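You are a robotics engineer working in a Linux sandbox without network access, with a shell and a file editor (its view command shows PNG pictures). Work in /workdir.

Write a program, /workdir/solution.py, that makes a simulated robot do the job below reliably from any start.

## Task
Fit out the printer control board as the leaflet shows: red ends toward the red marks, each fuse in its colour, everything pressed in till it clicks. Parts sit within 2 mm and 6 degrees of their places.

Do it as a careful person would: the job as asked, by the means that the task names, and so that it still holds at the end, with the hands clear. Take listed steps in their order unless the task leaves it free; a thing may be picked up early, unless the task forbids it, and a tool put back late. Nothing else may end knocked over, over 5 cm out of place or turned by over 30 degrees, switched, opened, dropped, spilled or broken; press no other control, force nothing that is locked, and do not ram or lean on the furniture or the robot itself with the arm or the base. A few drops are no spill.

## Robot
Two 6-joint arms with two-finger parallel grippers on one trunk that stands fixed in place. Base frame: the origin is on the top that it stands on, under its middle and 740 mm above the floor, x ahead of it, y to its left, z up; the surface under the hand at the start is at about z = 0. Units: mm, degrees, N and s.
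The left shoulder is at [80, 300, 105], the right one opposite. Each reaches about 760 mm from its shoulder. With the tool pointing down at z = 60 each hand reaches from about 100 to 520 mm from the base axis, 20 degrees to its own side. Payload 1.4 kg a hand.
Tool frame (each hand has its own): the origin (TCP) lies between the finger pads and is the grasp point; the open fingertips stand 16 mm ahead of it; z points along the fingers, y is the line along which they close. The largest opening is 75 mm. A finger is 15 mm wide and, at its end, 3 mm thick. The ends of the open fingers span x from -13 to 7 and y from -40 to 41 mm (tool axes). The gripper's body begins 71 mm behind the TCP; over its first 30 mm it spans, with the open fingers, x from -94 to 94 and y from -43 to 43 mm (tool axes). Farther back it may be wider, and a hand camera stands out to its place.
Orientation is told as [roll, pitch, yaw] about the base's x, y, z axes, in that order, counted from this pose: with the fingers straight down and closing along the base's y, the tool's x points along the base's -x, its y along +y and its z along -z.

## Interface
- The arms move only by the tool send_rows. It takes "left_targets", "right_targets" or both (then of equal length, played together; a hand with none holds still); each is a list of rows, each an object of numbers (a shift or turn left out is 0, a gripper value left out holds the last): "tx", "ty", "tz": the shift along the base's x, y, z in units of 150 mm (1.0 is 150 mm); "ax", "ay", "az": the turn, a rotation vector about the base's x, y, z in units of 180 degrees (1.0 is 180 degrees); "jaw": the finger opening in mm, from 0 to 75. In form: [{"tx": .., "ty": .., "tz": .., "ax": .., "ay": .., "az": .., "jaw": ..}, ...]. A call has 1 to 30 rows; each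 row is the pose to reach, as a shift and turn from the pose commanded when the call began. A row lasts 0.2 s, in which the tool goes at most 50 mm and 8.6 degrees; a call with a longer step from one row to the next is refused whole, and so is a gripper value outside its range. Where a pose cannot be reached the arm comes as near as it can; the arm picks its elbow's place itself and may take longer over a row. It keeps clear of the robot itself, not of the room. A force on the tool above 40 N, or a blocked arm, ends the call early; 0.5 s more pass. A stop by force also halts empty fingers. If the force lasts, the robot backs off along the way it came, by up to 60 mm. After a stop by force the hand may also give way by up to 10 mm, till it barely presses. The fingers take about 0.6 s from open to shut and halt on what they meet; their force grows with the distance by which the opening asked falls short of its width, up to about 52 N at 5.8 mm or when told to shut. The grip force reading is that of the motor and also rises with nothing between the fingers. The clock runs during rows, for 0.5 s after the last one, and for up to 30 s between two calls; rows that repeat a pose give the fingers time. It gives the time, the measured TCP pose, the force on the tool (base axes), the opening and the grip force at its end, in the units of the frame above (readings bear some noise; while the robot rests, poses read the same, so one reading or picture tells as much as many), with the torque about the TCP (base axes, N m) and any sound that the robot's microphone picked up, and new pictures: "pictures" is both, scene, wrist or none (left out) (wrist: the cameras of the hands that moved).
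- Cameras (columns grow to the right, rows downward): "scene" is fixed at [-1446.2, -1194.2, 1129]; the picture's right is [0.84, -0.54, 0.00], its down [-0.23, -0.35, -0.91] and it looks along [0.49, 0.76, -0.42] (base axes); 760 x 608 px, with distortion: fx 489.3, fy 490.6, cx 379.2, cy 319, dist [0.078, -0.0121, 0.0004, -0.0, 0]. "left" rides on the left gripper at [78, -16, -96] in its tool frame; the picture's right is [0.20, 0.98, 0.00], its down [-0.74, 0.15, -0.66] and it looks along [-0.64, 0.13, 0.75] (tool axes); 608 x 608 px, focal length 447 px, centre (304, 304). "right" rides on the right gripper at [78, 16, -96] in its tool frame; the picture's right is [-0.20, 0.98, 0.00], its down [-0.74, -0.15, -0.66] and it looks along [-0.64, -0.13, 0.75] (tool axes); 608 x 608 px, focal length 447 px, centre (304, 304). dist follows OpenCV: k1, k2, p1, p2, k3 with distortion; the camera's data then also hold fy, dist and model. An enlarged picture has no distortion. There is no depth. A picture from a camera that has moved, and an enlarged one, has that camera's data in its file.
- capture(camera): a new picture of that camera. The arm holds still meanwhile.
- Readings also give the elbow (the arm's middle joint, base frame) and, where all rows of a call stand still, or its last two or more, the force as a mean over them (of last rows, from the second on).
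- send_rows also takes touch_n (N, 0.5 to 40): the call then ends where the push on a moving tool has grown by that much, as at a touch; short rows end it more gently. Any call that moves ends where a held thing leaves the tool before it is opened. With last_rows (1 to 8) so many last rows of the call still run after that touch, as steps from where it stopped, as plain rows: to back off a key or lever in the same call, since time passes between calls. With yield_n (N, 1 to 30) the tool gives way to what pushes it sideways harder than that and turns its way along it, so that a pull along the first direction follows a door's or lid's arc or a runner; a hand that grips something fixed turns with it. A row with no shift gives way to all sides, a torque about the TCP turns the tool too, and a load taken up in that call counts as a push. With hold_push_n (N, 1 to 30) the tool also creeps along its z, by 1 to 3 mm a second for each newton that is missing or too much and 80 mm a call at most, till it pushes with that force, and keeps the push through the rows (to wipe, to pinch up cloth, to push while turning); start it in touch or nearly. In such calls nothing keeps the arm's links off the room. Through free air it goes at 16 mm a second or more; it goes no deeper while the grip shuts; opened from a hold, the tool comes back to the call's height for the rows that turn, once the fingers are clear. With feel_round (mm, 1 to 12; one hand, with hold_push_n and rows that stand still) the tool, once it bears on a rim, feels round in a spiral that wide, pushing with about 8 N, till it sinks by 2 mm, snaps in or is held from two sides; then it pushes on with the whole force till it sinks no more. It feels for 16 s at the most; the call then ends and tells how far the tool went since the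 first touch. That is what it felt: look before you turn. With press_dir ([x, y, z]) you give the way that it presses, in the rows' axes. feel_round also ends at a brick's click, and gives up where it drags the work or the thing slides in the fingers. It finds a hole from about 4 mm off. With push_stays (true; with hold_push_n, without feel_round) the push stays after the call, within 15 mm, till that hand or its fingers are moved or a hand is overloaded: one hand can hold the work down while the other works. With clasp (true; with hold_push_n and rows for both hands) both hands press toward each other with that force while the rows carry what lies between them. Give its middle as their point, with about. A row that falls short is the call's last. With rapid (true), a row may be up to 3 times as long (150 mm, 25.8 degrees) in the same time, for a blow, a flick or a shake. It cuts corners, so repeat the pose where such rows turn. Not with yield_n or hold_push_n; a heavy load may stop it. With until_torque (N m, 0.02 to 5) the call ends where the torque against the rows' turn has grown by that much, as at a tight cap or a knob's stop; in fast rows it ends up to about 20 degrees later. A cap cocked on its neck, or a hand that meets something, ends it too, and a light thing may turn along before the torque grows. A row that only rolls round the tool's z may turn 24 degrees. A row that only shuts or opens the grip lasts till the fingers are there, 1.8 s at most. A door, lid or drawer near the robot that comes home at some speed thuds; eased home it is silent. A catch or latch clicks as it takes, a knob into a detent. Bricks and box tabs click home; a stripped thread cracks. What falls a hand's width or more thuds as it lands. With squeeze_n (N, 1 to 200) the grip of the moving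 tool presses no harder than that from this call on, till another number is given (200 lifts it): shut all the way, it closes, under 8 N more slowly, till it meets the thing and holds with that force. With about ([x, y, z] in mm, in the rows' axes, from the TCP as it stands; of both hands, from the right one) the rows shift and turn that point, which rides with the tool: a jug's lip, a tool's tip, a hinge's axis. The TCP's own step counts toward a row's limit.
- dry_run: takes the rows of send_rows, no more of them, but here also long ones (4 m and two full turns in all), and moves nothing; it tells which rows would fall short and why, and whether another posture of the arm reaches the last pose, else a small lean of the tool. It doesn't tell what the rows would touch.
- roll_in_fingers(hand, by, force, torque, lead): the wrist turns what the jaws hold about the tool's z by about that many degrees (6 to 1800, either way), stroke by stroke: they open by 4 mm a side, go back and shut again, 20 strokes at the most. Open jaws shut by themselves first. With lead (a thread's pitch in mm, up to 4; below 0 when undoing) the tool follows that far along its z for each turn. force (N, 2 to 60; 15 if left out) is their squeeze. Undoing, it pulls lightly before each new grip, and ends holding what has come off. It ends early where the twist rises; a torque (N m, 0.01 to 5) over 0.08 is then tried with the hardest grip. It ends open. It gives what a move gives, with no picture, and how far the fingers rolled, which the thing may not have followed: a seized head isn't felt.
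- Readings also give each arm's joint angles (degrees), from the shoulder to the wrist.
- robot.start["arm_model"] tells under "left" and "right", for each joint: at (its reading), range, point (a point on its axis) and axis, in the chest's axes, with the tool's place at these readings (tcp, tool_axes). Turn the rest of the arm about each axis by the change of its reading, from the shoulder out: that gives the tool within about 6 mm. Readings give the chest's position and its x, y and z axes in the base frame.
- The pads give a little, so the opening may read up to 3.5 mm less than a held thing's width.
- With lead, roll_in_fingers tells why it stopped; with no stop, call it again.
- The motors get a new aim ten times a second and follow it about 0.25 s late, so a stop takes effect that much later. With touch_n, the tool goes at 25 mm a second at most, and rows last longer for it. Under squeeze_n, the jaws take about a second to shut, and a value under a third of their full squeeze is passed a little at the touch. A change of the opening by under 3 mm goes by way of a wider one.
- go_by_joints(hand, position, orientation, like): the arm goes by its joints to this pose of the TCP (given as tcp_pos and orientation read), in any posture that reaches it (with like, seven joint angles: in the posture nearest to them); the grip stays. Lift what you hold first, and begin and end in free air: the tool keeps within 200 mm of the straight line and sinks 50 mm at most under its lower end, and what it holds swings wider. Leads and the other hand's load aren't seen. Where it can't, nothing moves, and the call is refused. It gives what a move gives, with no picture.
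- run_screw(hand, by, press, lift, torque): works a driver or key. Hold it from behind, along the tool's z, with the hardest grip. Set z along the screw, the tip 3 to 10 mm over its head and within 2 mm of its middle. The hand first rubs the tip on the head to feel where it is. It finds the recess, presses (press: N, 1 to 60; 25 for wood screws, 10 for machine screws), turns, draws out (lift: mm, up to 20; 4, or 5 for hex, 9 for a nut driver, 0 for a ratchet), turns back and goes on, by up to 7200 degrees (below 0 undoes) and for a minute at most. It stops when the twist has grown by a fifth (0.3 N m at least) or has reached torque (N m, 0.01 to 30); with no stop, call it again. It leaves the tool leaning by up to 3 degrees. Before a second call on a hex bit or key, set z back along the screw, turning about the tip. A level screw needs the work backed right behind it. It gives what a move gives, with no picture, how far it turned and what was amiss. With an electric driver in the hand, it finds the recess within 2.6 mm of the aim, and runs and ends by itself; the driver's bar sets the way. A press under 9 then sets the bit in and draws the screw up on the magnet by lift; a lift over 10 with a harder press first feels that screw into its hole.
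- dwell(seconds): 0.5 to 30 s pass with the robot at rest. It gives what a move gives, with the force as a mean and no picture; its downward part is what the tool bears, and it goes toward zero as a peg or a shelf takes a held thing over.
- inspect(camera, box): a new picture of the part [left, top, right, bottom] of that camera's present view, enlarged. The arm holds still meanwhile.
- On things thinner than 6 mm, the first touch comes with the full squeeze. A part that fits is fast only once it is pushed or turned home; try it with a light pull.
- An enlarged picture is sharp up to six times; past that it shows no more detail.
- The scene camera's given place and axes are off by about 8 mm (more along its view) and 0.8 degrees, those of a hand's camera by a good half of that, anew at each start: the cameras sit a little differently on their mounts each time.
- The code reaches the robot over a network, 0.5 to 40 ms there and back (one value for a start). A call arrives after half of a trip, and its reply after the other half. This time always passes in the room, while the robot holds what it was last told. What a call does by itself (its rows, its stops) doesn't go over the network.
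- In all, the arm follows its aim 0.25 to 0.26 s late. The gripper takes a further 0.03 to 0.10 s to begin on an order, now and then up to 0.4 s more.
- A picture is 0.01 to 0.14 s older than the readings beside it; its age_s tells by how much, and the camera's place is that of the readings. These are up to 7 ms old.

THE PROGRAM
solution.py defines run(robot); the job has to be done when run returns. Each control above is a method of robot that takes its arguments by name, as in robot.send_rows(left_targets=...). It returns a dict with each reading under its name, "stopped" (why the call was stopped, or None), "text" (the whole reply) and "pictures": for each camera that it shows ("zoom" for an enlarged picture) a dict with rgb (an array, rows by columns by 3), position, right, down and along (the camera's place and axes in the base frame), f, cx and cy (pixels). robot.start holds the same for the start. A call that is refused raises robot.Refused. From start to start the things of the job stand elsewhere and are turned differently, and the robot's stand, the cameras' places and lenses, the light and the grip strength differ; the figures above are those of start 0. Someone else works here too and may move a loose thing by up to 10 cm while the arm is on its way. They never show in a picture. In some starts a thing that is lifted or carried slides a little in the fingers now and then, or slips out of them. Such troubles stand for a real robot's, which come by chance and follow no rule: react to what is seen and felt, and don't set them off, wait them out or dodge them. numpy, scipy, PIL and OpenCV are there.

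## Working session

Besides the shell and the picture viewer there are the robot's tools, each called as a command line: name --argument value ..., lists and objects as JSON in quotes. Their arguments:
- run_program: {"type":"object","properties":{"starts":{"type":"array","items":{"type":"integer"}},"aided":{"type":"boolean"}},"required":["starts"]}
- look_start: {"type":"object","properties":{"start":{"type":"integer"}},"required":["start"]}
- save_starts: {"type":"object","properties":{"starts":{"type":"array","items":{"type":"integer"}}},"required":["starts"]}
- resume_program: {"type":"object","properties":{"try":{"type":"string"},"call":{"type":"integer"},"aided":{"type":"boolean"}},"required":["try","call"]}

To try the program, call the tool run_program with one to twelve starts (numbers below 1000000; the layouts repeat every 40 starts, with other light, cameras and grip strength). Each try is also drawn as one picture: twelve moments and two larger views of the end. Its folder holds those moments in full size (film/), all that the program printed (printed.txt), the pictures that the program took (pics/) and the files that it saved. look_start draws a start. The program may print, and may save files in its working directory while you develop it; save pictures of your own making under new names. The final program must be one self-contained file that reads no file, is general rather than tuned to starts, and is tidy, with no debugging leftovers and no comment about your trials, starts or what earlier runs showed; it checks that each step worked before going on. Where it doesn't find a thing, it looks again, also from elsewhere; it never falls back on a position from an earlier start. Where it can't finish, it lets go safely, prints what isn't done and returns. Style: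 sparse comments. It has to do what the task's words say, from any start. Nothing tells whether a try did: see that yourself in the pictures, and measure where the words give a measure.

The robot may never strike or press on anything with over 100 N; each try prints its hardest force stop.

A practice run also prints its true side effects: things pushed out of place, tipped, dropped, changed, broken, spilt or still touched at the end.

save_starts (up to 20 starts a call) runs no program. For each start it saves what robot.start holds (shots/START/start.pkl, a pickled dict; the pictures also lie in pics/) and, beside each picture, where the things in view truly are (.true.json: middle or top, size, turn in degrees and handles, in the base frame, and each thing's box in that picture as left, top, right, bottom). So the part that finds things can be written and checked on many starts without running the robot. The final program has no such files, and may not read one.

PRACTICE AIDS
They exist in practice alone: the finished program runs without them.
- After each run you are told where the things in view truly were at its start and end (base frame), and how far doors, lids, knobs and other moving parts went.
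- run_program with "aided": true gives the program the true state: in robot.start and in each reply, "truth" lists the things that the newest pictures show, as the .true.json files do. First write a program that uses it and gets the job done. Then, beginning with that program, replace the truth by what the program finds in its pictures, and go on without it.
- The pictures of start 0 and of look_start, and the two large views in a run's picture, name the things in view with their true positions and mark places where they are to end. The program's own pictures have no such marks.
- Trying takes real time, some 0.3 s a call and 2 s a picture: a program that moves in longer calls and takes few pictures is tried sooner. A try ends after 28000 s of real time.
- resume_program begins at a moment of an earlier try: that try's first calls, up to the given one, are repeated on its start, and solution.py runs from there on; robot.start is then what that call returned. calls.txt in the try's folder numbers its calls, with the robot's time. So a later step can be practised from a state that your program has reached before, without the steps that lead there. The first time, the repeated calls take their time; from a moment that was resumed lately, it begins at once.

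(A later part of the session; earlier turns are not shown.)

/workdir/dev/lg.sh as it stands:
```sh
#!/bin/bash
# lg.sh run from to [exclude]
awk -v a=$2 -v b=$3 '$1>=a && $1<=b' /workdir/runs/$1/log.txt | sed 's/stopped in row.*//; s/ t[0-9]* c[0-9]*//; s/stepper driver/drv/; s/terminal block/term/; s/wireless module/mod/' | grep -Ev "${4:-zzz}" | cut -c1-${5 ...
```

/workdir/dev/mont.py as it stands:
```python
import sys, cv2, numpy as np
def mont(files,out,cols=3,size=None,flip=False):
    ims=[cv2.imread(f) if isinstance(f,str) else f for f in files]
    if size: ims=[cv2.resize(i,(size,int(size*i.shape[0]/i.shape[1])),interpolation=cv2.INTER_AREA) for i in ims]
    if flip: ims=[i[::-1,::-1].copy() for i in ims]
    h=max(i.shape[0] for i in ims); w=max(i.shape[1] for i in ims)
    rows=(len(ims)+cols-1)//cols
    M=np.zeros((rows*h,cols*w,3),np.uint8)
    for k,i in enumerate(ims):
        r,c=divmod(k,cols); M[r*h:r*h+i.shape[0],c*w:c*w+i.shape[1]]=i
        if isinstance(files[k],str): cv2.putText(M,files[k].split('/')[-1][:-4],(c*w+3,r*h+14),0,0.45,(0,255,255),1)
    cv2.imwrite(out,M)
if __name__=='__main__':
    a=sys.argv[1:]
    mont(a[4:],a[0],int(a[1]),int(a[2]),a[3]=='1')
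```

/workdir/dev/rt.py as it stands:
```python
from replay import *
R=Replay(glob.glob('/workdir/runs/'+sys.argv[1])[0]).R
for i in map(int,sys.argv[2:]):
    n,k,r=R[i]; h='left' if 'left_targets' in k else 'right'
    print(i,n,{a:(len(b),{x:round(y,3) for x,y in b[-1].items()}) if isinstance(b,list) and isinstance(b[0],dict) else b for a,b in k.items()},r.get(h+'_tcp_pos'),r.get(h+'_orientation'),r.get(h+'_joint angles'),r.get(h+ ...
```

View /tmp/m.png

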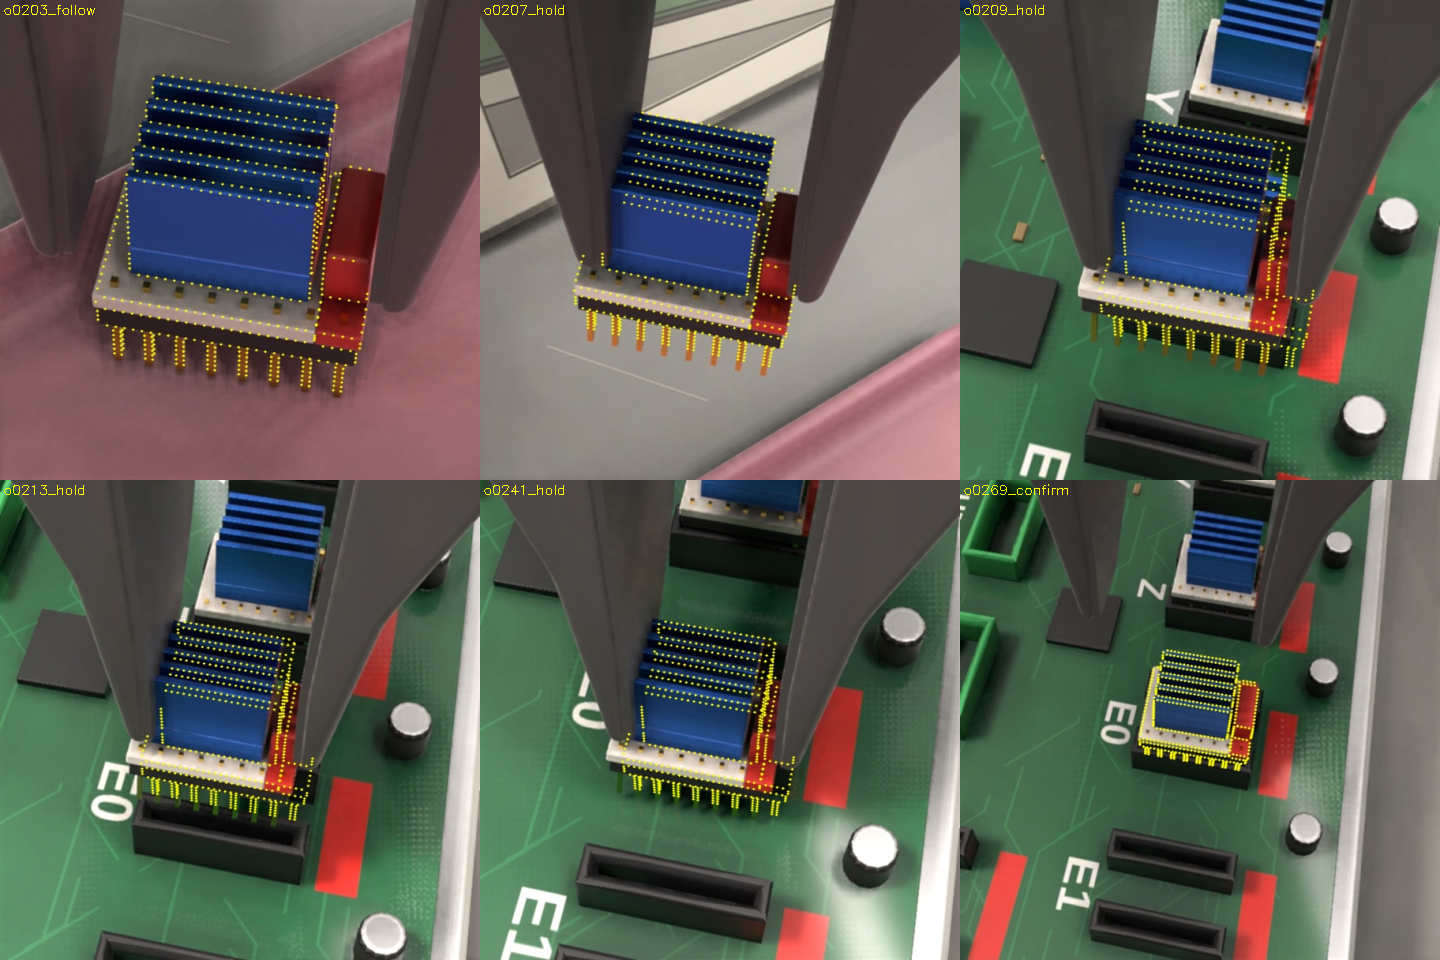

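```bash
cd /workdir && ls runs/031_start6 | grep -v '^o0' ; head -c 1500 runs/031_start6/printed.txt; echo; head -30 alltruth.txt
```

```text
calls.txt
film
film.png
log.txt
pics
printed.txt
replies.pkl
solution.py
states.pkl
All parts are fitted.

== 0 [-1446.2 -1194.2  1129. ] [398.2, 297.2, 134.9] [398.8, -297.4, 131.1]
    control board [347, 66, 25] [215, 115, 51] -2 0 [0, 51] 
    stepper driver [407, 178, 11] [15, 21, 22] -31 0 [0, 22] 
    stepper driver [461, 245, 17] [15, 21, 22] 98 0 [6, 28] 
    stepper driver [401, 357, 17] [15, 21, 22] 124 0 [6, 28] 
    terminal block [272, -81, 12] [20, 13, 23] 158 0 [0, 23] 
    fan bridge [418, -288, 25] [206, 44, 44] -127 2 [0, 50] 
    driver tray [368, 338, 7] [290, 220, 13] -91 0 [0, 13] 
    fuse tray [346, -257, 7] [290, 220, 13] -85 0 [0, 13] 
    control board leaflet [616, 105, 133] [420, 193, 265] -95 0 [0, 265] 
== 1 [ -473.1 -1021.5  1529.2] [396.7, 297.2, 133.3] [399.1, -297.3, 131.2]
    control board [380, 180, 25] [215, 115, 51] -16 0 [0, 51] 
    stepper driver [208, 345, 11] [15, 21, 22] -66 0 [0, 22] 
    stepper driver [258, 324, 17] [15, 21, 22] -179 0 [6, 28] 
    stepper driver [487, 425, 11] [15, 21, 22] -137 0 [0, 22] 
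    red fuse [340, -238, 8] [5, 19, 19] 83 86 [5, 12] 
    blue fuse [171, -68, 2] [5, 19, 19] -98 86 [-1, 6] 
    terminal block [346, -329, 12] [20, 13, 23] 175 0 [0, 23] 
    terminal block [333, 30, 12] [20, 13, 23] -127 0 [0, 23] 
    fan bridge [418, -247, 25] [206, 44, 44] -91 2 [0, 50] 
    fuse tray [350, -140, 7] [290, 220, 13] -90 0 [0, 13] 
    driver tray [348, 455, 7] [290, 220, 13] -90 0 [0, 13] 
    control board leaflet [618, 160, 133] [420, 193, 265] -90 0 [0, 265] 
== 2 [-1942.6  -854.4  1511.4] [397.4, 297.1, 133.1] [396.9, -297.2, 131.3]
    control board [344, 47, 25] [215, 115, 51] 5 0 [0, 51] 
    stepper driver [508, 344, 11] [15, 21, 22] 94 0 [0, 22] 
    stepper driver [505, 261, 11] [15, 21, 22] -174 0 [0, 22] 
    wireless module [126, -158, 7] [22, 27, 14] 21 0 [0, 15] 
    fan bridge [265, -442, 25] [206, 44, 44] 65 2 [0, 50] 
    fuse tray [295, -268, 7] [290, 220, 13] -88 0 [0, 13] 
```

```bash
cd /workdir && dev/lg.sh 031_start36 329 620 'candidates|identified|recognise|board|follow.* 0\.[789][0-9] 0' | cut -c1-140
```

```text
329 hold drv 19.40 [ 0.1 0. 0.1 -0.1 0.8 0.1] 0.92
329 STEP pass left 7.79 2
333 hold drv 19.40 [-0. 0. -0. 0. -0.8 0. ] 0.97
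334 follow drv [ 4.6 1.5 -1.8 0.1 -0.9 -0.8] 0.63 0.25
336 follow drv [-1.1 -0.4 -0.4 -0. 0.1 -0.1] 0.62 0.16
340 grasp drv 9.60 10.30 [ 0.5 0.8 -0.1 -0.1 0.2 -0. ]
344 hold drv 9.60 [-0.5 0.5 1.1 0.3 0.3 0.5] 0.88
344 STEP seat right 0.06 [66. 22. 42.1]
346 hold drv 9.60 [-0.3 -0.1 0.5 -0. -0.3 0. ] 0.85
350 hold drv 9.60 [-0.2 -0.1 0.3 0.3 0.3 -0.1] 0.84
352 aim [-0.3 0. -0.7 -0.2 0.2 0.1]
353 pushed 10 0  8.23 [-0.1 -0.1] [-5.1 -3.4 -1.6]
356 hold drv 9.60 [-0.1 -0. 0.1 0.1 -0.7 -0.1] 0.81
360 aim [-0.6 -0.6 0.1 -0.1 -0.2 -0.4]
361 pushed 10 0  7.72 [-0.9 -1.7] [-4.2 -4. -0.2]
364 hold drv 9.60 [ 0.1 0. -0.1 -0. 0.1 0. ] 0.74
366 aim [-1.8 0.2 -0.1 0.1 0. -0.2]
367 pushed 18 1.30  7.16 [ 0.8 -1.3] [-5.5 -5.2 0.4]
370 hold drv 9.60 [-0.1 -0. 0.1 0. -0.1 -0. ] 0.74
372 aim [1.8 0.3 0.7 0.4 0.2 0.1]
373 ! (heard: snap) 
373 pushed 18 -1.30 click 0.37 [-0.9 0.3] [ 0.4 0.5 10.3]
378 confirm [-0.1 -0.3 0.5 0.5 -0.1 -0.4] 0.80
378 PICK blue fuse [ 145.1 -405.1 2.4] right 184 19.10 0.20 [-0.3 -0. -0.9]
384 down [ 1. -0.8 -0.8] 
385 grasp blue fuse 18.00 19.10 [ 1. -1. -1. -0.3 0.9 -0.3]
388 hold blue fuse 18.00 [-0. 0.5 1.9 -0.1 0. -0.1] 0.86
388 STEP pass right 8.82 13
391 hold blue fuse 18.00 [-0.5 -0. 0.9 -0. -2.9 -0.1] 0.88
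392 follow blue fuse [-5.6 1.3 2.5 -0.1 0.5 0.3] 0.54 0.27
394 follow blue fuse [-0.3 0.9 0.6 0.5 0.1 0.1] 0.59 0.14
396 SETBACK the other hand didn't get the blue fuse (None None)
401 hold blue fuse 18.00 [-0.4 -0.2 0.3 -0. -3. 0.2] 0.75
401 STEP pass right 8.07 9
405 hold blue fuse 18.00 [ 0. 0.1 0.3 -0.1 2. -0.2] 0.86
406 follow blue fuse [-4.8 -1. 1.7 -0.2 0.5 0.7] 0.56 0.37
408 follow blue fuse [-0.6 -1. -0.8 -0.1 0.3 -0.3] 0.47 0.32
411 grasp blue fuse 4.20 5.00 [ 0.5 0.8 0.5 -0. -0.1 0.6]
415 hold blue fuse 4.20 [ 0.7 0.2 -5.5 0.1 10.4 0.3] 0.79
415 STEP seat left 0.26 [-46. -27. 41.6]
417 hold blue fuse 4.20 [ 0. -0.1 -0.3 -0.3 0.6 -0.2] 0.77
421 hold blue fuse 4.20 [ 0.1 -0. -0.2 0.1 0.2 -0. ] 0.66
422 aim [ 0.7 -0. 1. -0.1 0.4 0.1]
423 pushed 10 0  3.93 [ 1. -0.8] [-3.7 1.1 0.3]
424 ! (heard: snap) 
424 harder 18 click -0.58 [-4.1 1.5 0.1]
429 confirm [ 0.2 -0.7 0.7 0.3 0.7 -0.2] 0.64
429 DRAG red fuse [ 222.7 -380.1 8.4] right [ 0. 0. -1.] 0.00 [22.6 8.2 0. ]
436 down [-0.3 -0.1 -1.7] 
437 dragged [9.6 4.6 1. ] 0.20 [-4.4 -1.4 6.8]
441 PICK red fuse [ 233.2 -380.7 8.5] right 203 19.10 1.65 [ 0.1 0.2 -1. ]
447 down [0. 0.6 0.6] 
448 grasp red fuse 18.20 19.10 [-0.9 1.2 0.7 -0.3 0.5 0.1]
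451 hold red fuse 18.20 [-0.7 0.2 1.4 0.3 2.2 -0.3] 0.75
451 STEP put right 13.43 [268.2 -4.7 2.5]
453 hold red fuse 18.10 [-0.6 -0. 0.8 -0. -0.1 0.5] 0.89
455 put 2.00 
458 PICK red fuse [260.8 -1.7 4.5] right 182 19.10 0.19 [ 0.2 -0.1 -1. ]
465 down [ 0. -0. 0.] 
466 grasp red fuse 17.70 19.10 [ 0.1 0.5 -0.1 -0.1 0.4 -0. ]
469 hold red fuse 17.70 [-1.3 0.3 2.2 0.2 -0.5 -0.3] 0.85
469 STEP pass right 6.81 6
472 hold red fuse 17.70 [-0.3 -0.1 0.4 -0.2 -0. -0.2] 0.84
473 follow red fuse [-1.3 -1.7 -2.5 -0.4 0. 0. ] 0.69 0.50
475 follow red fuse [ 0.4 -0.6 1.2 -0.4 0.3 -0. ] 0.69 0.44
479 grasp red fuse 4.50 5.00 [-0.8 0.6 0.5 -0.2 -0.1 0.1]
483 hold red fuse 4.50 [ 1.1 0.1 -0. 0.3 -0.1 0. ] 0.81
483 STEP seat left 0.26 [-78. -27. 41.6]
485 hold red fuse 4.30 [ 0.1 -0.1 -0.2 0.2 -0.3 -0.1] 0.78
489 hold red fuse 4.30 [ 0. 0. -0.1 -0.1 -0. 0. ] 0.85
491 aim [-0.1 0.4 0.5 0.2 -0.1 -0.1]
492 pushed 10 0  4.63 [ 0.1 -0.2] [-3.6 1.5 0.1]
495 hold red fuse 4.30 [ 0.1 0. -0.1 -0. -0.1 0. ] 0.70
495 aim [-0.1 -0.3 0.1 0.2 -0. -0.1]
496 pushed 10 0  4.15 [-0.1 -0.5] [-2.7 0.5 0.3]
497 ! (heard: snap) 
497 harder 18 click -1.01 [-5. 2.2 0.4]
502 confirm [0. 0. 0.1 0.2 0. 0. ] 0.71
502 PICK term [214.1 47.6 11.6] left 0 13.10 0.00 [-0. 0. -1.]
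509 down [ 0.4 -0.6 -0.2] None
510 grasp term 12.00 13.10 [-0.7 -0.4 0.6 0.1 -0. 0.1]
513 hold term 12.00 [ 1.3 0.3 -0.7 0.3 0.1 0.2] 0.92
513 STEP seat left 0.00 [ -8. -30. 40.1]
515 hold term 12.00 [ 0.2 -0.1 -0.2 0.1 0.2 -0. ] 0.69
519 hold term 12.00 [-0.1 0. -0. 0.1 -0.4 -0. ] 0.70
520 aim [-0.3 -0.5 0.8 -0.1 0.3 -0.1]
521 ! (heard: snap) 
521 pushed 10 0 click 0.06 [-0.5 -0.5] [-4.9 0.9 -2.8]
526 confirm [-0.1 0. 0.1 0.4 0.6 0.1] 0.79
526 PICK term [ 477.2 -152.8 11.8] right 92 20.30 1.06 [ 0.1 0.2 -1. ]
529 follow term [ 0.5 0.5 -0.3 0.2 0.4 0.3] 0.65 0.68
531 follow term [-1.9 -0.7 1.2 0.2 -0. 0.3] 0.45 0.63
535 follow term [ 0.5 -0.4 -1.7 -0. -0.1 0.2] 0.61 0.56
535 down [-0.1 0.1 0.5] None
536 grasp term 19.60 20.30 [-0.7 0.1 0.7 0.3 -0.3 -0.4]
539 hold term 19.40 [ -2.1 0.2 -0.1 1.2 -14.5 -0. ] 0.71
539 STEP pass right 6.62 0
542 hold term 19.40 [-0.1 0. 0. -0.1 -0.8 0.1] 0.70
543 follow term [-4.8 0.7 2.9 -0.3 -0.1 0.6] 0.27 0.46
545 SETBACK the other hand didn't get the term (None None)
550 hold term 19.40 [-0. 0. 0.2 -0.1 0.4 0.1] 0.72
550 STEP pass right 6.61 0
554 hold term 19.50 [ 0.1 0. 0.2 -0.3 0.1 0.7] 0.68
555 follow term [-4.6 0.2 2.6 -0.3 -0.3 -0.2] 0.26 0.44
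557 SETBACK the other hand didn't get the term (None None)
562 hold term 19.50 [-0. -0. 0.3 -0.1 0.5 -0.1] 0.70
562 STEP pass right 6.61 0
566 hold term 19.50 [-0. -0. 0.1 -0. -0.3 0. ] 0.67
567 follow term [-4.5 0. 2.3 -0.3 -0.3 -0.4] 0.27 0.43
569 SETBACK the other hand didn't get the term (None None)
574 hold term 19.50 [ 0.1 0. 0.1 -0.1 0.5 -0. ] 0.69
574 STEP pass right 6.62 0
578 hold term 19.50 [-0. -0. -0. 0. -0.3 0. ] 0.65
579 follow term [-5.2 -0.1 2.5 -0.4 -0.4 -0.6] 0.25 0.45
581 SETBACK the other hand didn't get the term (None None)
586 hold term 19.50 [ 0.1 0. 0.1 -0.1 0.4 -0. ] 0.69
586 STEP pass right 6.63 0
590 hold term 19.50 [-0. -0. -0. 0. -0.3 0. ] 0.66
591 follow term [-5.4 -0.8 2.6 -0.4 -0.3 -0.5] 0.26 0.46
593 SETBACK the other hand didn't get the term (None None)
598 hold term 19.50 [ 0.1 0. -0. -0. 0.4 -0. ] 0.70
598 STEP pass right 6.63 0
602 hold term 19.50 [ 0. -0. -0.1 0. -0.3 0. ] 0.67
603 follow term [-7.9 -0.1 3.9 -1.6 -0.2 -1.1] 0.21 0.59
605 SETBACK the other hand didn't get the term (None None)
610 hold term 19.50 [ 0.1 0. 0. -0. 0.4 -0. ] 0.69
610 STEP pass right 6.63 0
614 hold term 19.50 [ 0. -0. -0. -0. -0.3 0. ] 0.67
615 follow term [-4.7 -0.1 2.4 -0.5 -0.3 -0.5] 0.27 0.42
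617 SETBACK the other hand didn't get the term (None None)
620 hold term 19.50 [ 0.1 0. -0. -0. 0.2 -0. ] 0.70
```

```bash
cd /workdir && d=runs/031_start36; python3 dev/mont.py /tmp/m.png 4 400 1 $d/o0531_follow.jpg $d/o0535_follow.jpg $d/o0539_hold.jpg $d/o0543_follow.jpg $d/o0322_follow.jpg $d/o0336_follow.jpg $d/o0350_hold.jpg $d/o0356_hold.jpg $d/o0392_follow.jpg $d/o0394_follow.jpg $d/o0408_follow.jpg $d/o0415_hold.jpg; cat src/b_fit.py
```

```text
# ---------------------------------------------------------------- fitting box models to pictures

NONE, RED, BLUE, GREEN, TEAL, DARK, PALE, GOLD, PINK = range(9)
SIGNS = np.array(list(itertools.product((-1.0, 1.0), repeat=3)))


def box(colour, size, z0, x=0.0, y=0.0, bevel=0.0):
    return (x, y, z0 + size[2] / 2, size[0] / 2, size[1] / 2, size[2] / 2, colour, bevel)


class Shape:
    """A rigid thing made of coloured boxes, with sample points along its edges."""

    def __init__(self, boxes, step):
        self.boxes = b = np.array(boxes, float)
        self.mid, self.half, self.colour = b[:, :3], b[:, 3:6], b[:, 6].astype(int)
        self.corners = self.mid[:, None] + self.half[:, None] * SIGNS
        self.low, self.high = self.corners.min((0, 1)), self.corners.max((0, 1))
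        self.centre = (self.low + self.high) / 2
        self.radius = float(np.linalg.norm(self.corners - self.centre, axis=2).max())
        rows = []
        for k, (mid, half) in enumerate(zip(self.mid, self.half)):
            for a in range(3):
                n = max(int(2 * half[a] / step - 0.3), 0)
                e, e1, e2 = np.roll(np.eye(3), -a, 0)
                for s1, s2, i in itertools.product((-1, 1), (-1, 1), range(n)):
                    p = mid + half * (s1 * e1 + s2 * e2 + e * (2 * (i + 1) / (n + 1) - 1))
                    rows.append([*p, *e, *(s1 * e1), *(s2 * e2), k, b[k, 7]])
        rows = np.array(rows)
        self.point, self.along, self.n1, self.n2 = (rows[:, i:i + 3] for i in (0, 3, 6, 9))
        self.owner, self.bevel = rows[:, 12].astype(int), rows[:, 13]

    def cast(self, eye, points):
        """First box, face and distance on the rays from eye through points."""
        d = unit(points - eye).astype(np.float32).T
        d[d == 0] = 1e-9
        mid = (self.mid - eye).astype(np.float32).T[:, None] / d[..., None]
        half = self.half.astype(np.float32).T[:, None] / np.abs(d)[..., None]
        near = mid - half
        t = near.max(0)
        t[(t > (mid + half).min(0)) | (t < 0)] = np.inf
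        first, n = t.argmin(1), np.arange(len(points))
        return np.where(np.isfinite(t[n, first]), first, -1), near[:, n, first].argmax(0), t[n, first]

    def edges(self, T, pic):
        """The edge samples in view when T poses the shape in the camera: place, axes and both colours."""
        eye = inv(T)[:3, 3]
        v = eye - self.point
        f1, f2 = (v * self.n1).sum(1) > 0, (v * self.n2).sum(1) > 0
        i = np.flatnonzero((f1 | f2) & pic.sees(pic.project(apply(T, self.point))))
        v, outline, diagonal = v[i], (f1 ^ f2)[i], self.n1[i] + self.n2[i]
        out = unit(np.cross(self.along[i], v))
        out *= np.sign((out * diagonal).sum(1) + 1e-9)[:, None]
        dist = np.linalg.norm(v, axis=1)
        b_in, f_in, t_in = self.cast(eye, self.point[i] - 0.12 * out)
        b_out, f_out, t_out = self.cast(eye, self.point[i] + 0.12 * out)
        c_in, c_out = self.colour[b_in], np.where(b_out < 0, NONE, self.colour[b_out])
        ok = (b_in == self.owner[i]) & (np.abs(t_in - dist) < 1.0) & (t_out > dist - 1.0)
        ok &= ~((c_in == c_out) & (f_in == f_out) & (t_out < dist + 1.0)) & (c_in != NONE)
        points = self.point[i] + self.bevel[i, None] * (np.where(outline[:, None], out, diagonal * 0.707) - diagonal)
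        return [a[ok] for a in (points, self.along[i], out, c_in, c_out)]

    def draw(self, T, project, size):
        """Picture of the shape's colours when T poses it in the camera."""
        image = np.zeros((size, size), np.uint8)
        uv = np.round(project(apply(T, self.corners)) * 16).clip(-1e6, 1e6).astype(np.int32)
        d = inv(T)[:3, 3] - self.mid
        between = self.mid[:, None] - self.mid[None]
        apart = np.abs(between) > self.half[:, None] + self.half[None] - 0.15
        ahead = np.sign(between) * np.sign(d)[None] * (np.abs(d) > self.half)[None] > 0
        covers = (apart & ahead).any(2) & ~(apart & ~ahead & ahead.transpose(1, 0, 2)).any(2)
        covers &= ~covers.T
        below = covers.sum(1) - ranks(np.linalg.norm(d, axis=1))
        for _ in self.mid:
            k = int(below.argmin())
            below -= covers[:, k]
            below[k] = np.inf
            cv2.fillConvexPoly(image, cv2.convexHull(uv[k]), int(self.colour[k]) or PINK + 1, 8, 4)
        return image


def ranks(values):
    return np.argsort(np.argsort(values)) / len(values)


def ramp(x, a, b):
    return np.clip((x - a) / (b - a), 0, 1)


def colour_maps(rgb):
    """How well each pixel fits each colour, from 0 to 255."""
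    h, s, v = cv2.split(cv2.cvtColor(rgb / 255, cv2.COLOR_RGB2HSV))
    lit = ramp(v * s, 0.04, 0.10)

    def hue(mid, width, pale, rich):
        off = np.abs(h - mid)
        return ramp(np.minimum(off, 360 - off), width + 8, width) * ramp(s, pale, rich) * lit

    maps = {NONE: 0 * h, RED: hue(2, 7, 0.35, 0.50), BLUE: hue(223, 14, 0.25, 0.42), GREEN: hue(136, 24, 0.16, 0.30),
            TEAL: hue(188, 14, 0.18, 0.32), GOLD: hue(36, 14, 0.45, 0.60)}
    maps[PINK] = hue(343, 12, 0.10, 0.17) * (1 - maps[RED])
    plain = 1 - np.max(list(maps.values()), 0)
    maps[DARK], maps[PALE] = ramp(v, 0.42, 0.28) * plain, ramp(v, 0.25, 0.40) * plain
    return np.array([(255 * maps[c]).astype(np.uint8) for c in sorted(maps)])


def sample(image, uv):
    uv = uv.astype(np.float32)
    return cv2.remap(image, uv[..., 0], uv[..., 1], cv2.INTER_LINEAR, borderMode=cv2.BORDER_REPLICATE)


def match_edges(edges, T, pic, reach, fine):
    """Search across each edge for its place in the picture: by colour, or finely by contrast too."""
    if not fine:
        edges = [a[edges[3] != edges[4]] for a in edges]
    points, along, out, c_in, c_out = edges
    if len(points) < 8:
        return None
    uv = pic.project(apply(T, points))
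    along = unit(pic.project(apply(T, points + 0.1 * along)) - uv)
    normal = along[:, ::-1] * [1, -1]
    normal *= np.sign(((pic.project(apply(T, points + 0.1 * out)) - uv) * normal).sum(1))[:, None]
    n, w = 8, 3
    pitch = max(reach / n, 0.4 if fine else 0.6)
    line = uv[:, None] + (np.arange(-n - w, n + w + 1) * pitch)[:, None] * normal[:, None]
    line = line.clip(0, pic.size - 1)
    stack = pic.maps.reshape(-1, pic.size)
    p_in, p_out = (sample(stack, line + c[:, None, None] * [0, pic.size]) / 255 for c in (c_in, c_out))
    p_out = np.where((c_out == NONE)[:, None], 1 - p_in, p_out)

    def sides(a):
        c = np.cumsum(np.concatenate([a[:, :1] * 0, a], 1), 1)
        return (c[:, w:-w - 1] - c[:, :-2 * w - 1]) / w, (c[:, 2 * w + 1:] - c[:, w + 1:-w]) / w

    before, after = sides(p_in - p_out)
    curve = score = (before - after) / 2
    if fine:
        rgb = sum(sample(pic.smooth, line + k * along[:, None]) for k in (-1.5, 0, 1.5)) / 3
        k, end = max(1, int(round(0.8 / pitch))), line.shape[1] - w
        curve = np.linalg.norm(rgb[:, w + k:end + k] - rgb[:, w - k:end - k], axis=2)
        likely = np.where((c_in == c_out)[:, None], 0.5 * np.minimum(*sides(p_in)), ramp(score, -0.05, 0.25))
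        metal = (c_in == PALE) & (c_out == NONE)
        likely[metal] = np.maximum(likely[metal], 0.5)
        peak = np.zeros(curve.shape, bool)
        peak[:, 1:-1] = (curve[:, 1:-1] >= curve[:, :-2]) & (curve[:, 1:-1] > curve[:, 2:])
        score = peak * likely * curve / (curve + 25) * (curve > 6)
    rows = np.arange(len(points))
    best = (score * (1 - 0.5 * (np.arange(-n, n + 1) / n) ** 2))[:, 1:-1].argmax(1) + 1
    a, b, c = (curve[rows, best + k] for k in (-1, 0, 1))
    offset = (best - n + np.clip(0.5 * (c - a) / np.maximum(2 * b - a - c, 1e-6), -0.5, 0.5)) * pitch
    weight = score[rows, best]
    return points, normal, uv + offset[:, None] * normal, weight * (weight > (0.08 if fine else 0.2)), c_in != c_out


def offset(T, other, centre):
    """Shift of the centre and turn that lead from T to other, in T's axes."""
    d = inv(T) @ other
    return np.r_[apply(d, centre) - centre, rotvec(d[:3, :3])]


def fit(shape, T, pics, reaches, prior, spread):
    """Refine a shape's pose in pictures; prior and spread are the pose expected and its covariance.

    Edges are sought within each of the reaches (mm), the last two times finely. Gives the pose,
    its covariance, and the share of the edges that were found."""
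    found, known = 0.0, np.linalg.inv(spread)
    info = known
    for step, reach in enumerate(reaches):
        left = len(reaches) - step
        if step == 0 or left in (2, 4):
            edges = [shape.edges(pic.back @ T, pic) for pic in pics]
        matches = []
        for pic, seen in zip(pics, edges):
            local = pic.back @ T
            pixels = max(reach * pic.f / max(apply(local, shape.centre)[2], 60.0), 2.5)
            match = match_edges(seen, local, pic, pixels, left <= 2)
            if match:
                matches.append((pic, pic.back, pixels, *match))
        if not matches:
            return T, spread, 0.0
        for cut in (0.8, 0.5, 0.35, 0.3):
            info, pull, hits, total = known.copy(), known @ offset(T, prior, shape.centre), 0, 5
            for pic, back, pixels, points, normal, target, weight, strong in matches:
                local = back @ T
                p = apply(local, points)
                r = ((target - pic.project(p)) * normal).sum(1)
                g = np.c_[normal, -(normal * p[:, :2]).sum(1) / p[:, 2]] * (pic.f / p[:, 2:]) @ local[:3, :3]
                J = np.c_[g, np.radians(np.cross(points - shape.centre, g))]
                w = weight / (1 + (r / (cut * pixels)) ** 2) ** 2 / (0.5 + (0.3 * pixels) ** 2) * 0.25
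                info += J.T @ (J * w[:, None])
                pull += J.T @ (w * r)
                hits += ((weight > 0) & (np.abs(r) < 0.45 * pixels) & strong).sum()
                total += strong.sum()
            found, x = hits / total, np.linalg.solve(info, pull)
            T = T @ shifted(turned(np.eye(4), rot(x[3:]), shape.centre), x[:3])
    return T, np.linalg.inv(info), found


class Patch:
    """A shrunken part of a picture round a point, in which poses of a shape are scored by their colours."""
    GAIN = {RED: 2.0, BLUE: 1.5, GREEN: 1.0, TEAL: 1.0, DARK: 0.7, PALE: 0.15, GOLD: 0.5}

    def __init__(self, pic, shape, point, slack):
        self.pic, self.shape, self.back, self.T = pic, shape, pic.back, pic.T
        p = apply(self.back, point)
        self.middle = pic.project(p)
        self.side = 56 if shape.radius < 50 else 130
        reach = shape.radius * (1.1 if shape.radius < 50 else 1.35)
        self.scale = self.side / (2 * reach * pic.f / max(p[2], 60))
        self.pitch = 2 * reach / self.side
        self.slack = int(np.ceil(slack / self.pitch))
        size = self.side + 2 * self.slack
        M = np.c_[np.eye(2) * self.scale, (size - 1) / 2 - self.middle * self.scale]

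        def shrink(a):
            blur = 2 * int(0.5 / self.scale) + 1
            return cv2.warpAffine(cv2.blur(a, (blur, blur)), M, (size, size)).astype(np.float32) / 255

        self.seen = shrink(255 * (pic.hidden == 0).astype(np.uint8))
        self.gain = {c: (shrink(pic.maps[c]) * (self.GAIN[c] + 0.8) - 0.8) * self.seen
                     for c in set(shape.colour) & set(self.GAIN)}

    def slide(self, T):
        """Best shift of the posed shape across the view: score, its share of the most possible, pose."""
        pic, side = self.pic, self.side
        image = self.shape.draw(self.back @ T, lambda p: (pic.project(p) - self.middle) * self.scale + (side - 1) / 2,
                                side)
        masks = {c: (image == c).astype(np.float32) for c in self.gain}
        total = sum(cv2.matchTemplate(self.gain[c], masks[c], cv2.TM_CCORR) for c in masks)
        v, u = np.unravel_index(total.argmax(), total.shape)
        most = sum(self.GAIN[c] * (self.seen[v:v + side, u:u + side] * masks[c]).sum() for c in masks)
        R = turn_onto(pic.ray(self.middle), pic.ray(self.middle + (np.array([u, v]) - self.slack) / self.scale))
        return total[v, u] * self.pitch ** 2, total[v, u] / (most + 1.0), self.T @ pose(R) @ self.back @ T
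```

View /tmp/m.png

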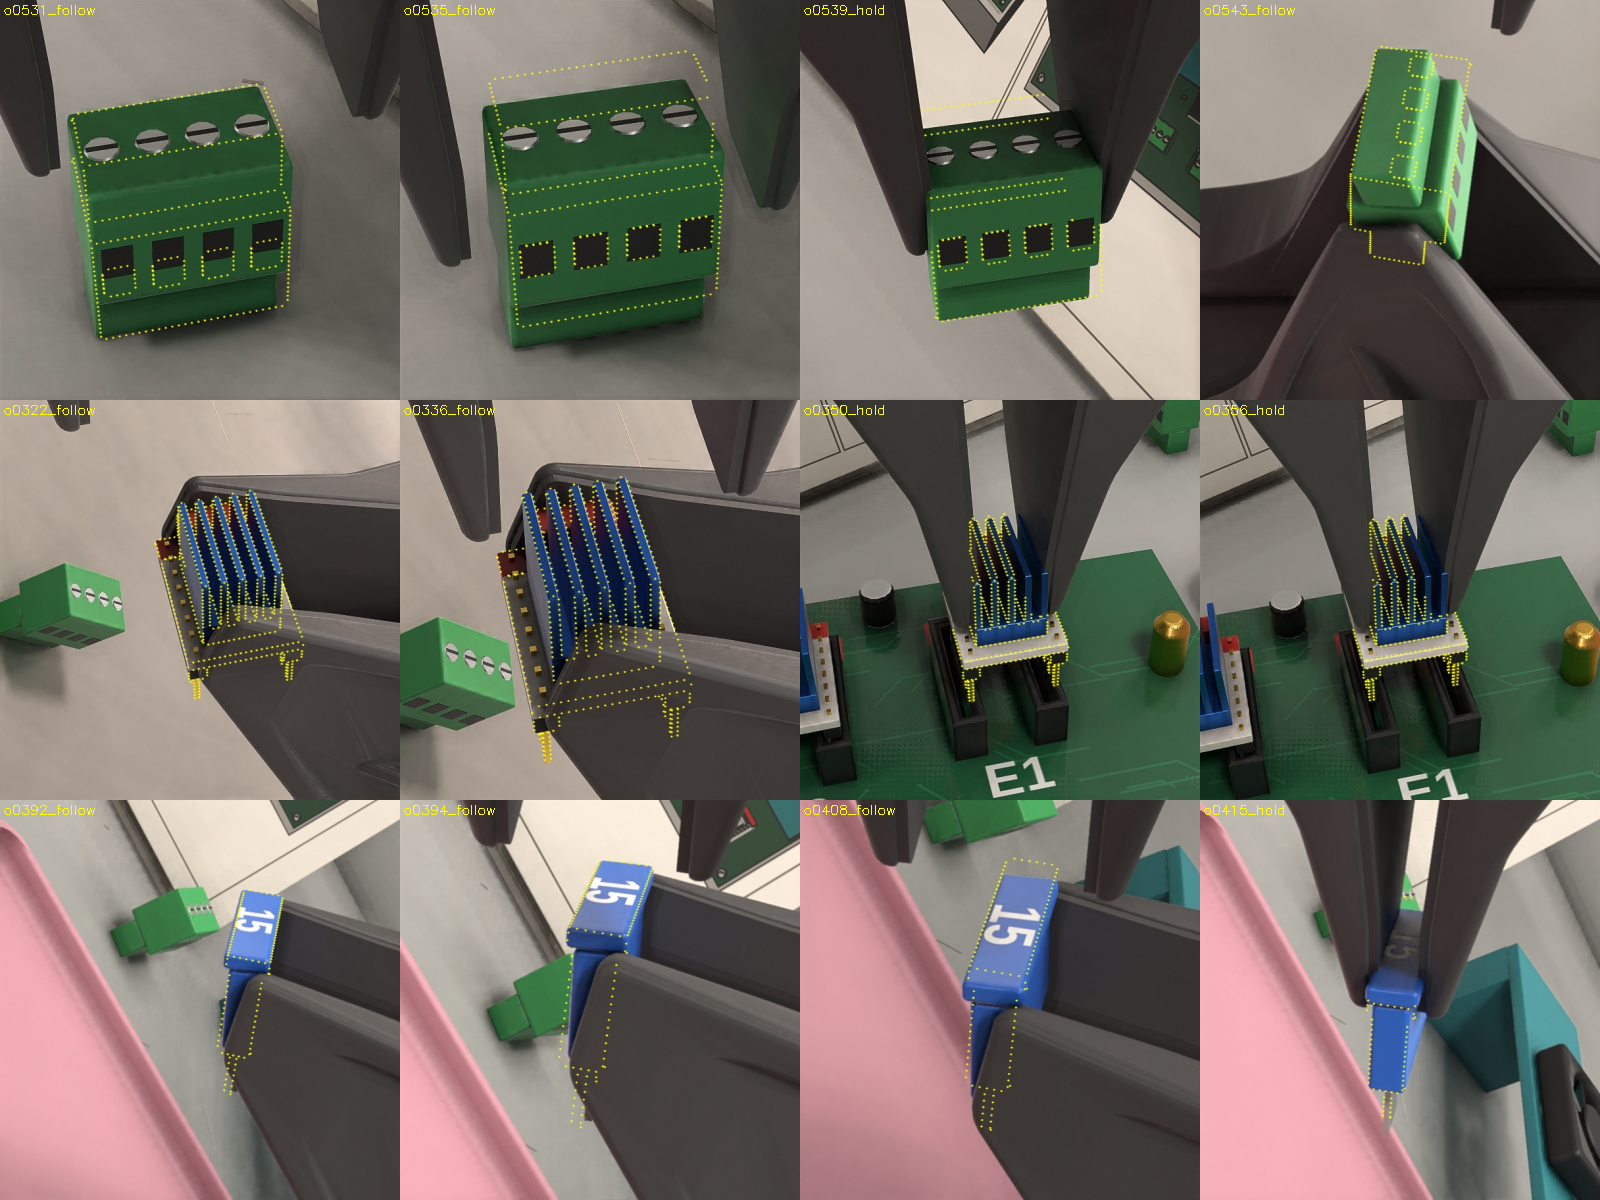

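```bash
cd /workdir && dev/lg.sh 031_start9 205 380 'candidates|identified|board' | cut -c1-140; cat src/f_find.py | sed -n 120,200p
```

```text
208 hold drv 9.40 [0. 0. 0. 0.1 0.1 0.1] 0.94
209 aim [ 0.4 -0.4 0.6 0.2 0.4 -0.2]
210 ! (heard: snap) 
210 pushed 10 0 click -0.07 [-0.1 0.1] [-1.7 4.6 -0.9]
215 confirm [-0. 0.2 0.5 -0.4 -0.1 -0.1] 0.80
215 DRAG drv [235.4 294.6 7.7] left [ 0. 0.5 -0.9] 35.12 [-22.6 -8.2 0. ]
217 follow drv [-0.3 3.1 -3.2 0.1 -0.6 -0.5] 0.77 0.67
219 follow drv [ 0. -0.3 0.5 0.1 -0. 0.1] 0.80 0.65
221 down [ 1.2 0.7 -0.7] 
225 dragged [-25.5 -7.6 1.3] 35.30 [0.9 0.4 1.3]
229 recognise [214.4 284.9 7.4] (drv 0.80)
229 PICK drv [218.5 285.2 7.7] left 111 20.60 0.56 [-0.2 -0. -1. ]
231 follow drv [-1.3 1.1 -0.2 0.5 -0.7 -1.2] 0.80 0.70
233 follow drv [ 0. -0.8 0.3 -0.3 0.3 0.3] 0.88 0.72
236 follow drv [ 0.2 -0.1 0.1 -0.1 0.3 0.2] 0.89 0.72
236 down [ 2.7 -0.1 -8.7] 
236 SETBACK the fingers didn't get round the part (
240 PICK drv [218.3 285.3 6.6] left 111 20.60 3.57 [-0.2 -0. -1. ]
242 follow drv [-0.5 0.1 -0.1 0.5 -0.5 -1.5] 0.83 0.70
244 follow drv [ 0.2 0. 0.1 -0.2 0.4 0.5] 0.93 0.73
247 follow drv [-0. 0.3 0. -0. 0. 0.4] 0.94 0.72
247 down [ 1.1 -1. -9.2] 
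247 SETBACK the fingers didn't get round the part (
251 DRAG drv [218.2 285.7 6.3] left [-0.2 0. -1. ] 29.05 [-4.2 23.6 0. ]
253 follow drv [-0.6 0.2 -0.1 0.4 -0.1 -2.3] 0.78 0.69
255 follow drv [ 0.1 -0.1 0.2 -0. 0.3 0.6] 0.87 0.74
257 down [ 0.8 0.5 -10.1] 
257 SETBACK the fingers didn't get down to the drv (
261 PICK drv [218.2 285.8 5.9] left 111 20.60 6.66 [-0.2 0. -1. ]
263 follow drv [-0.3 0.1 -0.3 0. -0.4 -0.3] 0.78 0.72
265 follow drv [ 0.5 -0.4 0.1 -0.1 0.4 0.7] 0.92 0.74
271 follow drv [-0.1 -0.2 0.3 -0.2 0. 0.4] 0.89 0.73
271 down [ 2.1 0.9 -9.6] 
271 SETBACK the fingers didn't get round the part (
275 PICK drv [218.2 285.3 6. ] right 175 22.00 4.58 [-0.1 0.6 -0.8]
278 follow drv [ 6.9 0.7 -12.4 -0.1 -0.5 1.4] 0.79 0.76
278 SETBACK the hand met something on its way down (None None)
280 PICK drv [230.1 288.7 13.1] left 111 20.60 0.75 [-0.2 -0. -1. ]
283 follow drv [-0.4 0.4 5.5 0.6 0. -0.5] 0.13 0.67
283 SETBACK the drv is no longer where it was (None None)
292 recognise [221. 287.7 10. ] (drv 0.66)
295 recognise [212.7 284.3 7.9] (drv 0.75)
297 recognise [215.3 286.1 7.7] (drv 0.75)
297 DRAG drv [219.4 286.8 7.8] left [-0.2 0. -1. ] 30.59 [-4.2 23.6 0. ]
299 follow drv [-1.3 -0.8 1.3 0.4 -2.2 -0.1] 0.83 0.70
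301 follow drv [ 0.2 -0.5 0.1 -0.1 -0.1 0.2] 0.89 0.72
304 down [ 2.5 -0.8 -8.6] 
304 SETBACK the fingers didn't get down to the drv (
308 PICK drv [218.3 285.2 6.7] left 111 20.60 9.56 [-0.2 -0. -1. ]
310 follow drv [-0.4 0.7 -0.2 0.5 -0.6 -1.2] 0.80 0.70
312 follow drv [ 0.1 -0.6 0.4 -0.3 0.3 0.3] 0.89 0.72
315 follow drv [-0.2 -0.2 -0.2 -0.1 0. 0.2] 0.94 0.72
315 down [ 1.6 -0.5 -8.6] 
315 SETBACK the fingers didn't get round the part (
319 PICK drv [218.2 285.1 6.3] left 166 22.00 4.33 [-0. 0.2 -1. ]
321 follow drv [-0.1 0.8 -2.8 -0.1 0.3 0.8] 0.85 0.62
323 follow drv [ 0.4 0. 0.6 0.1 0.2 -0.3] 0.85 0.63
326 follow drv [ 0.5 -0.9 0.9 -0.3 -0.3 -0.1] 0.81 0.63
326 down [-0.4 1.4 -1. ] None
329 grasp drv 21.20 22.00 [ 0.5 1.7 -0.4 -0.4 0.1 -0.1]
332 hold drv 21.30 [-0.4 0.2 -0.8 -0.2 -0. -0.7] 0.74
332 STEP pass left 13.05 230
335 hold drv 20.80 [ -1.3 0. -0.9 1.8 -16.7 0.5] 0.78
337 SETBACK the other hand didn't get the drv (None None)
344 hold drv 21.40 [-0.1 0.1 -1.5 -5. 0.4 1.6] 0.87
344 STEP pass left 13.05 230
348 hold drv 21.10 [-0.1 -0.3 -2.2 1.9 8.8 0.3] 0.69
349 follow drv [-3. 4.7 -1.4 -1. 3.4 -0.3] 0.80 0.53
351 follow drv [-1.1 -0.9 -0.2 -0.1 0.6 -0.3] 0.69 0.45
354 grasp drv 19.60 20.60 [ 0.1 -0.3 0.8 -0.1 -0.1 -0.1]
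358 hold drv 19.60 [-1.8 0.4 0.2 0.3 3.4 0.2] 0.82
358 STEP put right 13.05 [205.4 109.6 7.7]
360 hold drv 19.60 [ 0. -0. 0. 0. 0. -0.] 0.89
362 put 3.49 
365 PICK drv [201. 105.3 11.4] right 52 14.00 2.44 [ 0.3 0.6 -0.7]
367 follow drv [-0.1 -0.4 1.9 0.6 6.7 -0.4] 0.97 0.63
369 follow drv [ 0.5 1.4 0.4 -0.2 3.2 0.3] 0.88 0.58
372 follow drv [-0.4 -0.4 0.2 -0. 0.4 0. ] 0.83 0.55
372 down [-9.5 0.5 -6.2] 
372 SETBACK the fingers didn't get round the part (None 
375 PICK blue fuse [419.5 7. 2.6] right 209 19.10 2.96 [-0.1 0.6 -0.8]
377 follow blue fuse [-0. -0. -0. -0. 0. -0.] 0.00 -0.62
377 SETBACK the blue fuse is no longer where it was (None None)
    for pic in pics:
        r, g, _ = cv2.split(cv2.blur(pic.rgb, (7, 7)) * pic.arm.balance)
        ink = (ramp((g - r) / (g + r + 10), 0.02, 0.07) - 0.2) * (pic.hidden == 0)
        inks.append(cv2.copyMakeBorder(ink[1:-1, 1:-1], 1, 1, 1, 1, cv2.BORDER_CONSTANT, value=0))
    best = np.array([480.0, 0, 0])
    for span, step in (((120, 360, 12), (10, 15, 4)), ((12, 18, 4), (3, 3, 1))):
        grid = best + np.array(list(itertools.product(*(np.arange(-a, a + 1, b) for a, b in zip(span, step)))))
        placed = points @ spin(2, -grid[:, 2]) + (grid * [1, 1, 0])[:, None]
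        best = grid[sum(sample(ink, pic.pixel(placed).clip(-9, 999)) @ sign for pic, ink in zip(pics, inks)).argmax()]
    return pose(rot(best[2] * Z), best * [1, 1, 0])


def spot_trays(pics):
    """The poses of the pink trays, their long sides along y."""
    x, y = np.meshgrid(np.arange(0, 700, 2.0), np.arange(-800, 800, 2.0))
    ground, votes = np.dstack([x, y, 0 * x + 12]), 0 * x
    for pic in pics:
        uv = pic.pixel(ground).clip(-9, 999)
        votes += (sample(pic.maps[PINK], uv) - 100.0) * pic.sees(uv)
        pic.trim()
    mask = cv2.morphologyEx((votes > 0).astype(np.uint8), cv2.MORPH_OPEN, np.ones((5, 5)))
    mask = cv2.morphologyEx(mask, cv2.MORPH_CLOSE, np.ones((35, 35)))
    trays = []
    for outline in cv2.findContours(mask, cv2.RETR_EXTERNAL, cv2.CHAIN_APPROX_SIMPLE)[0]:
        if cv2.contourArea(outline) > 6000:
            (u, v), _, yaw = cv2.minAreaRect(outline)
            trays.append(pose(rot(((yaw + 45) % 90 - 45) * Z), [2 * u, 2 * v - 800, 0]))
    return trays


def resting(shape, down, yaw, floor, point):
    """The pose in which a shape lies on a floor with one of its directions down, its middle over a point."""
    R = rot(yaw * Z) @ turn_onto(down, -Z)
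    middle = R @ shape.centre
    return pose(R, [point[0] - middle[0], point[1] - middle[1], floor - (shape.corners @ R[2]).min()])


def recognise(kinds, pic, point, floor, slack):
    """Which of the kinds lies near a point, and how; or None."""
    results, uv = [], pic.pixel(point)
    for downs, step in ((FACES, 15), (SLANTS, 20)):
        for kind in kinds:
            shape, poses = kind.shape, []
            for down in (d for d in downs if not kind.symmetric or d[0] + 0.1 * d[1] >= 0):
                height = apply(resting(shape, down, 0, floor, point), shape.centre)[2]
                poses += [resting(shape, down, yaw, floor, pic.point(uv, height)) for yaw in range(0, 360, step)]
            patch = Patch(pic, shape, point, slack)
            results += [(*r, kind) for r in best_fits(shape, pic, patch, poses, 4, kind.reaches, (9, 9, 2.5), 15)]
        _, share, sight, kind = max(results, key=lambda r: r[0])
        if sight.found > 0.7 and share > 0.55:
            break
    if sight.found < 0.45 or share < 0.35:
        return None
    height, ray = apply(sight.T, kind.shape.corners)[..., 2].min() - floor, sight.T[:3, 3] - pic.T[:3, 3]
    if height < 4.5:  # distance is what one picture tells least well
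        sight = sight._replace(T=shifted(sight.T, -ray * height / ray[2]))
    return kind, sight


def loose_patches(pic, known):
    """Places of small coloured patches that known shapes don't account for, with the kinds' colours in them."""
    expected = np.zeros_like(pic.hidden)
    for shape, T in known:
        expected = np.maximum(expected, pic.drawing(shape, T))
    margin = pic.f / 70
    masks = {c: coloured(pic, c) & (grow(expected == c, margin) == 0) for c in (RED, BLUE)}
    masks[GREEN] = coloured(pic, GREEN) & (grow(expected > 0, 2.5 * margin) == 0)
    whole = 1 - grow(1 - grow(np.any(list(masks.values()), 0), margin / 2), margin / 2)
    for pixels, area, point in blobs(pic, whole, 12):
        if 25 < area < 900:
            yield point, {c for c, mask in masks.items() if (mask & pixels).sum() > 0.1 * pixels.sum()}


def nearest_patch(pic, point, colours, known):
    """The place of the patch of some colours that lies nearest to a point in a picture; or None."""
    if TEAL in colours:
        places = [(area, p) for _, area, p in blobs(pic, grow(coloured(pic, TEAL), 3), 30) if area > 700]
        return max(places, key=lambda place: place[0])[1] if places else None
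    places = [pic.point(pic.pixel(p), point[2]) for p, seen in loose_patches(pic, known) if seen & colours]
    return min(places, key=lambda p: np.linalg.norm(p - point), default=None)
```

```bash
cd /workdir && d=runs/031_start9; python3 dev/mont.py /tmp/m.png 4 400 1 $d/o0231_follow.jpg $d/o0236_follow.jpg $d/o0257_follow.jpg $d/o0255_follow.jpg $d/o0326_follow.jpg $d/o0369_follow.jpg $d/o0372_follow.jpg $d/o0377_follow.jpg 2>&1 | tail -1; ls $d | grep -E '^o0(25[0-9]|37)' | tr '\n' ' '; cd dev; python3 rt.py 031_start9 234 235 256 257 277 370 371 | cut -c1-520
```

```text
AttributeError: 'NoneType' object has no attribute 'shape'
o0251_board.jpg o0253_follow.jpg o0255_follow.jpg o0372_follow.jpg o0377_follow.jpg o0379_board.jpg 234 send_rows {'left_targets': (1, {'tx': 0.006, 'ty': -0.003, 'tz': -0.019, 'ax': -0.001, 'ay': 0.001, 'az': -0.006})} [226.7, 285.6, 35.6] [0.9, 9.4, 9.6] [1.2, -0.3, 0.0, 128.3, 61.4, 89.1, 10.6] [-1.1, -1.2, 1.7] | head pan, tilt: [-14.8, 61.6]
235 send_rows {'left_targets': (3, {'tx': 0.003, 'ty': -0.005, 'tz': -0.099, 'ax': -0.003, 'ay': 0.0, 'az': 0.0}), 'touch_n': 10} [226.5, 284.7, 29.9] [0.7, 9.6, 9.1] [1.5, 0.5, 0.0, 129.1, 60.0, 88.9, 10.4] [0.3, 1.2, 1.1] | head pan, tilt: [-14.8, 61.6] / stopped in row 3 (left hand): the force on the tool changed by as much as was asked; the commanded pose now lies on the row's line, as far along as the tool got
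256 send_rows {'left_targets': (1, {'tx': 0.025, 'ty': 0.006, 'tz': -0.021, 'ax': 0.003, 'ay': -0.002, 'az': -0.002})} [228.3, 285.7, 32.6] [2.8, 12.3, 11.1] [1.7, 3.5, 0.0, 126.3, 62.8, 90.0, 12.5] [-2.9, 0.0, -0.3] | head pan, tilt: [-14.8, 61.6]
257 send_rows {'left_targets': (4, {'tx': -0.006, 'ty': -0.002, 'tz': -0.09, 'ax': -0.0, 'ay': -0.001, 'az': -0.001}), 'touch_n': 8} [229.3, 285.7, 29.9] [2.7, 12.2, 11.1] [1.7, 3.9, 0.0, 126.5, 62.1, 90.0, 12.5] [1.9, 0.7, 2.4] | head pan, tilt: [-14.8, 61.6] / stopped in row 3 (left hand): the force on the tool changed by as much as was asked; the commanded pose now lies on the row's line, as far along as the tool got
277 send_rows {'right_targets': (23, {'tx': 0.051, 'ty': 4.414, 'tz': -0.823, 'ax': 0.06, 'ay': -0.09, 'az': 0.778, 'jaw': 30.0})} [223.8, 247.7, 107.8] [-1.5, -39.3, 107.0] [69.3, 50.5, 0.0, 41.1, 54.7, 68.4, -30.6] [-2.0, -4.9, -1.1] | head pan, tilt: [-14.8, 61.6]
370 send_rows {'right_targets': (1, {'tx': 0.006, 'ty': -0.004, 'tz': -0.029, 'ax': 0.015, 'ay': -0.011, 'az': 0.001})} [187.0, 85.1, 27.1] [-0.9, -55.3, 62.7] [75.7, 5.8, 0.0, 139.3, -19.6, 101.5, 7.5] [-0.4, -1.3, 2.3] | head pan, tilt: [-14.8, 61.6]
371 send_rows {'right_targets': (3, {'tx': -0.008, 'ty': 0.004, 'tz': -0.093, 'ax': 0.0, 'ay': 0.001, 'az': 0.003}), 'touch_n': 10} [186.1, 85.5, 25.8] [-0.6, -55.3, 63.0] [75.6, 6.0, 0.0, 139.5, -20.1, 100.9, 7.3] [-0.3, 0.4, 0.6] | head pan, tilt: [-14.8, 61.6] / stopped in row 2 (right hand): the force on the tool changed by as much as was asked; the commanded pose now lies on the row's line, as far along as the tool got
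```

```bash
cd /workdir && d=runs/031_start9; python3 dev/mont.py /tmp/m.png 3 480 1 $d/o0231_follow.jpg $d/o0236_follow.jpg $d/o0255_follow.jpg $d/o0326_follow.jpg $d/o0372_follow.jpg $d/o0377_follow.jpg
```

```text
(no output)
```

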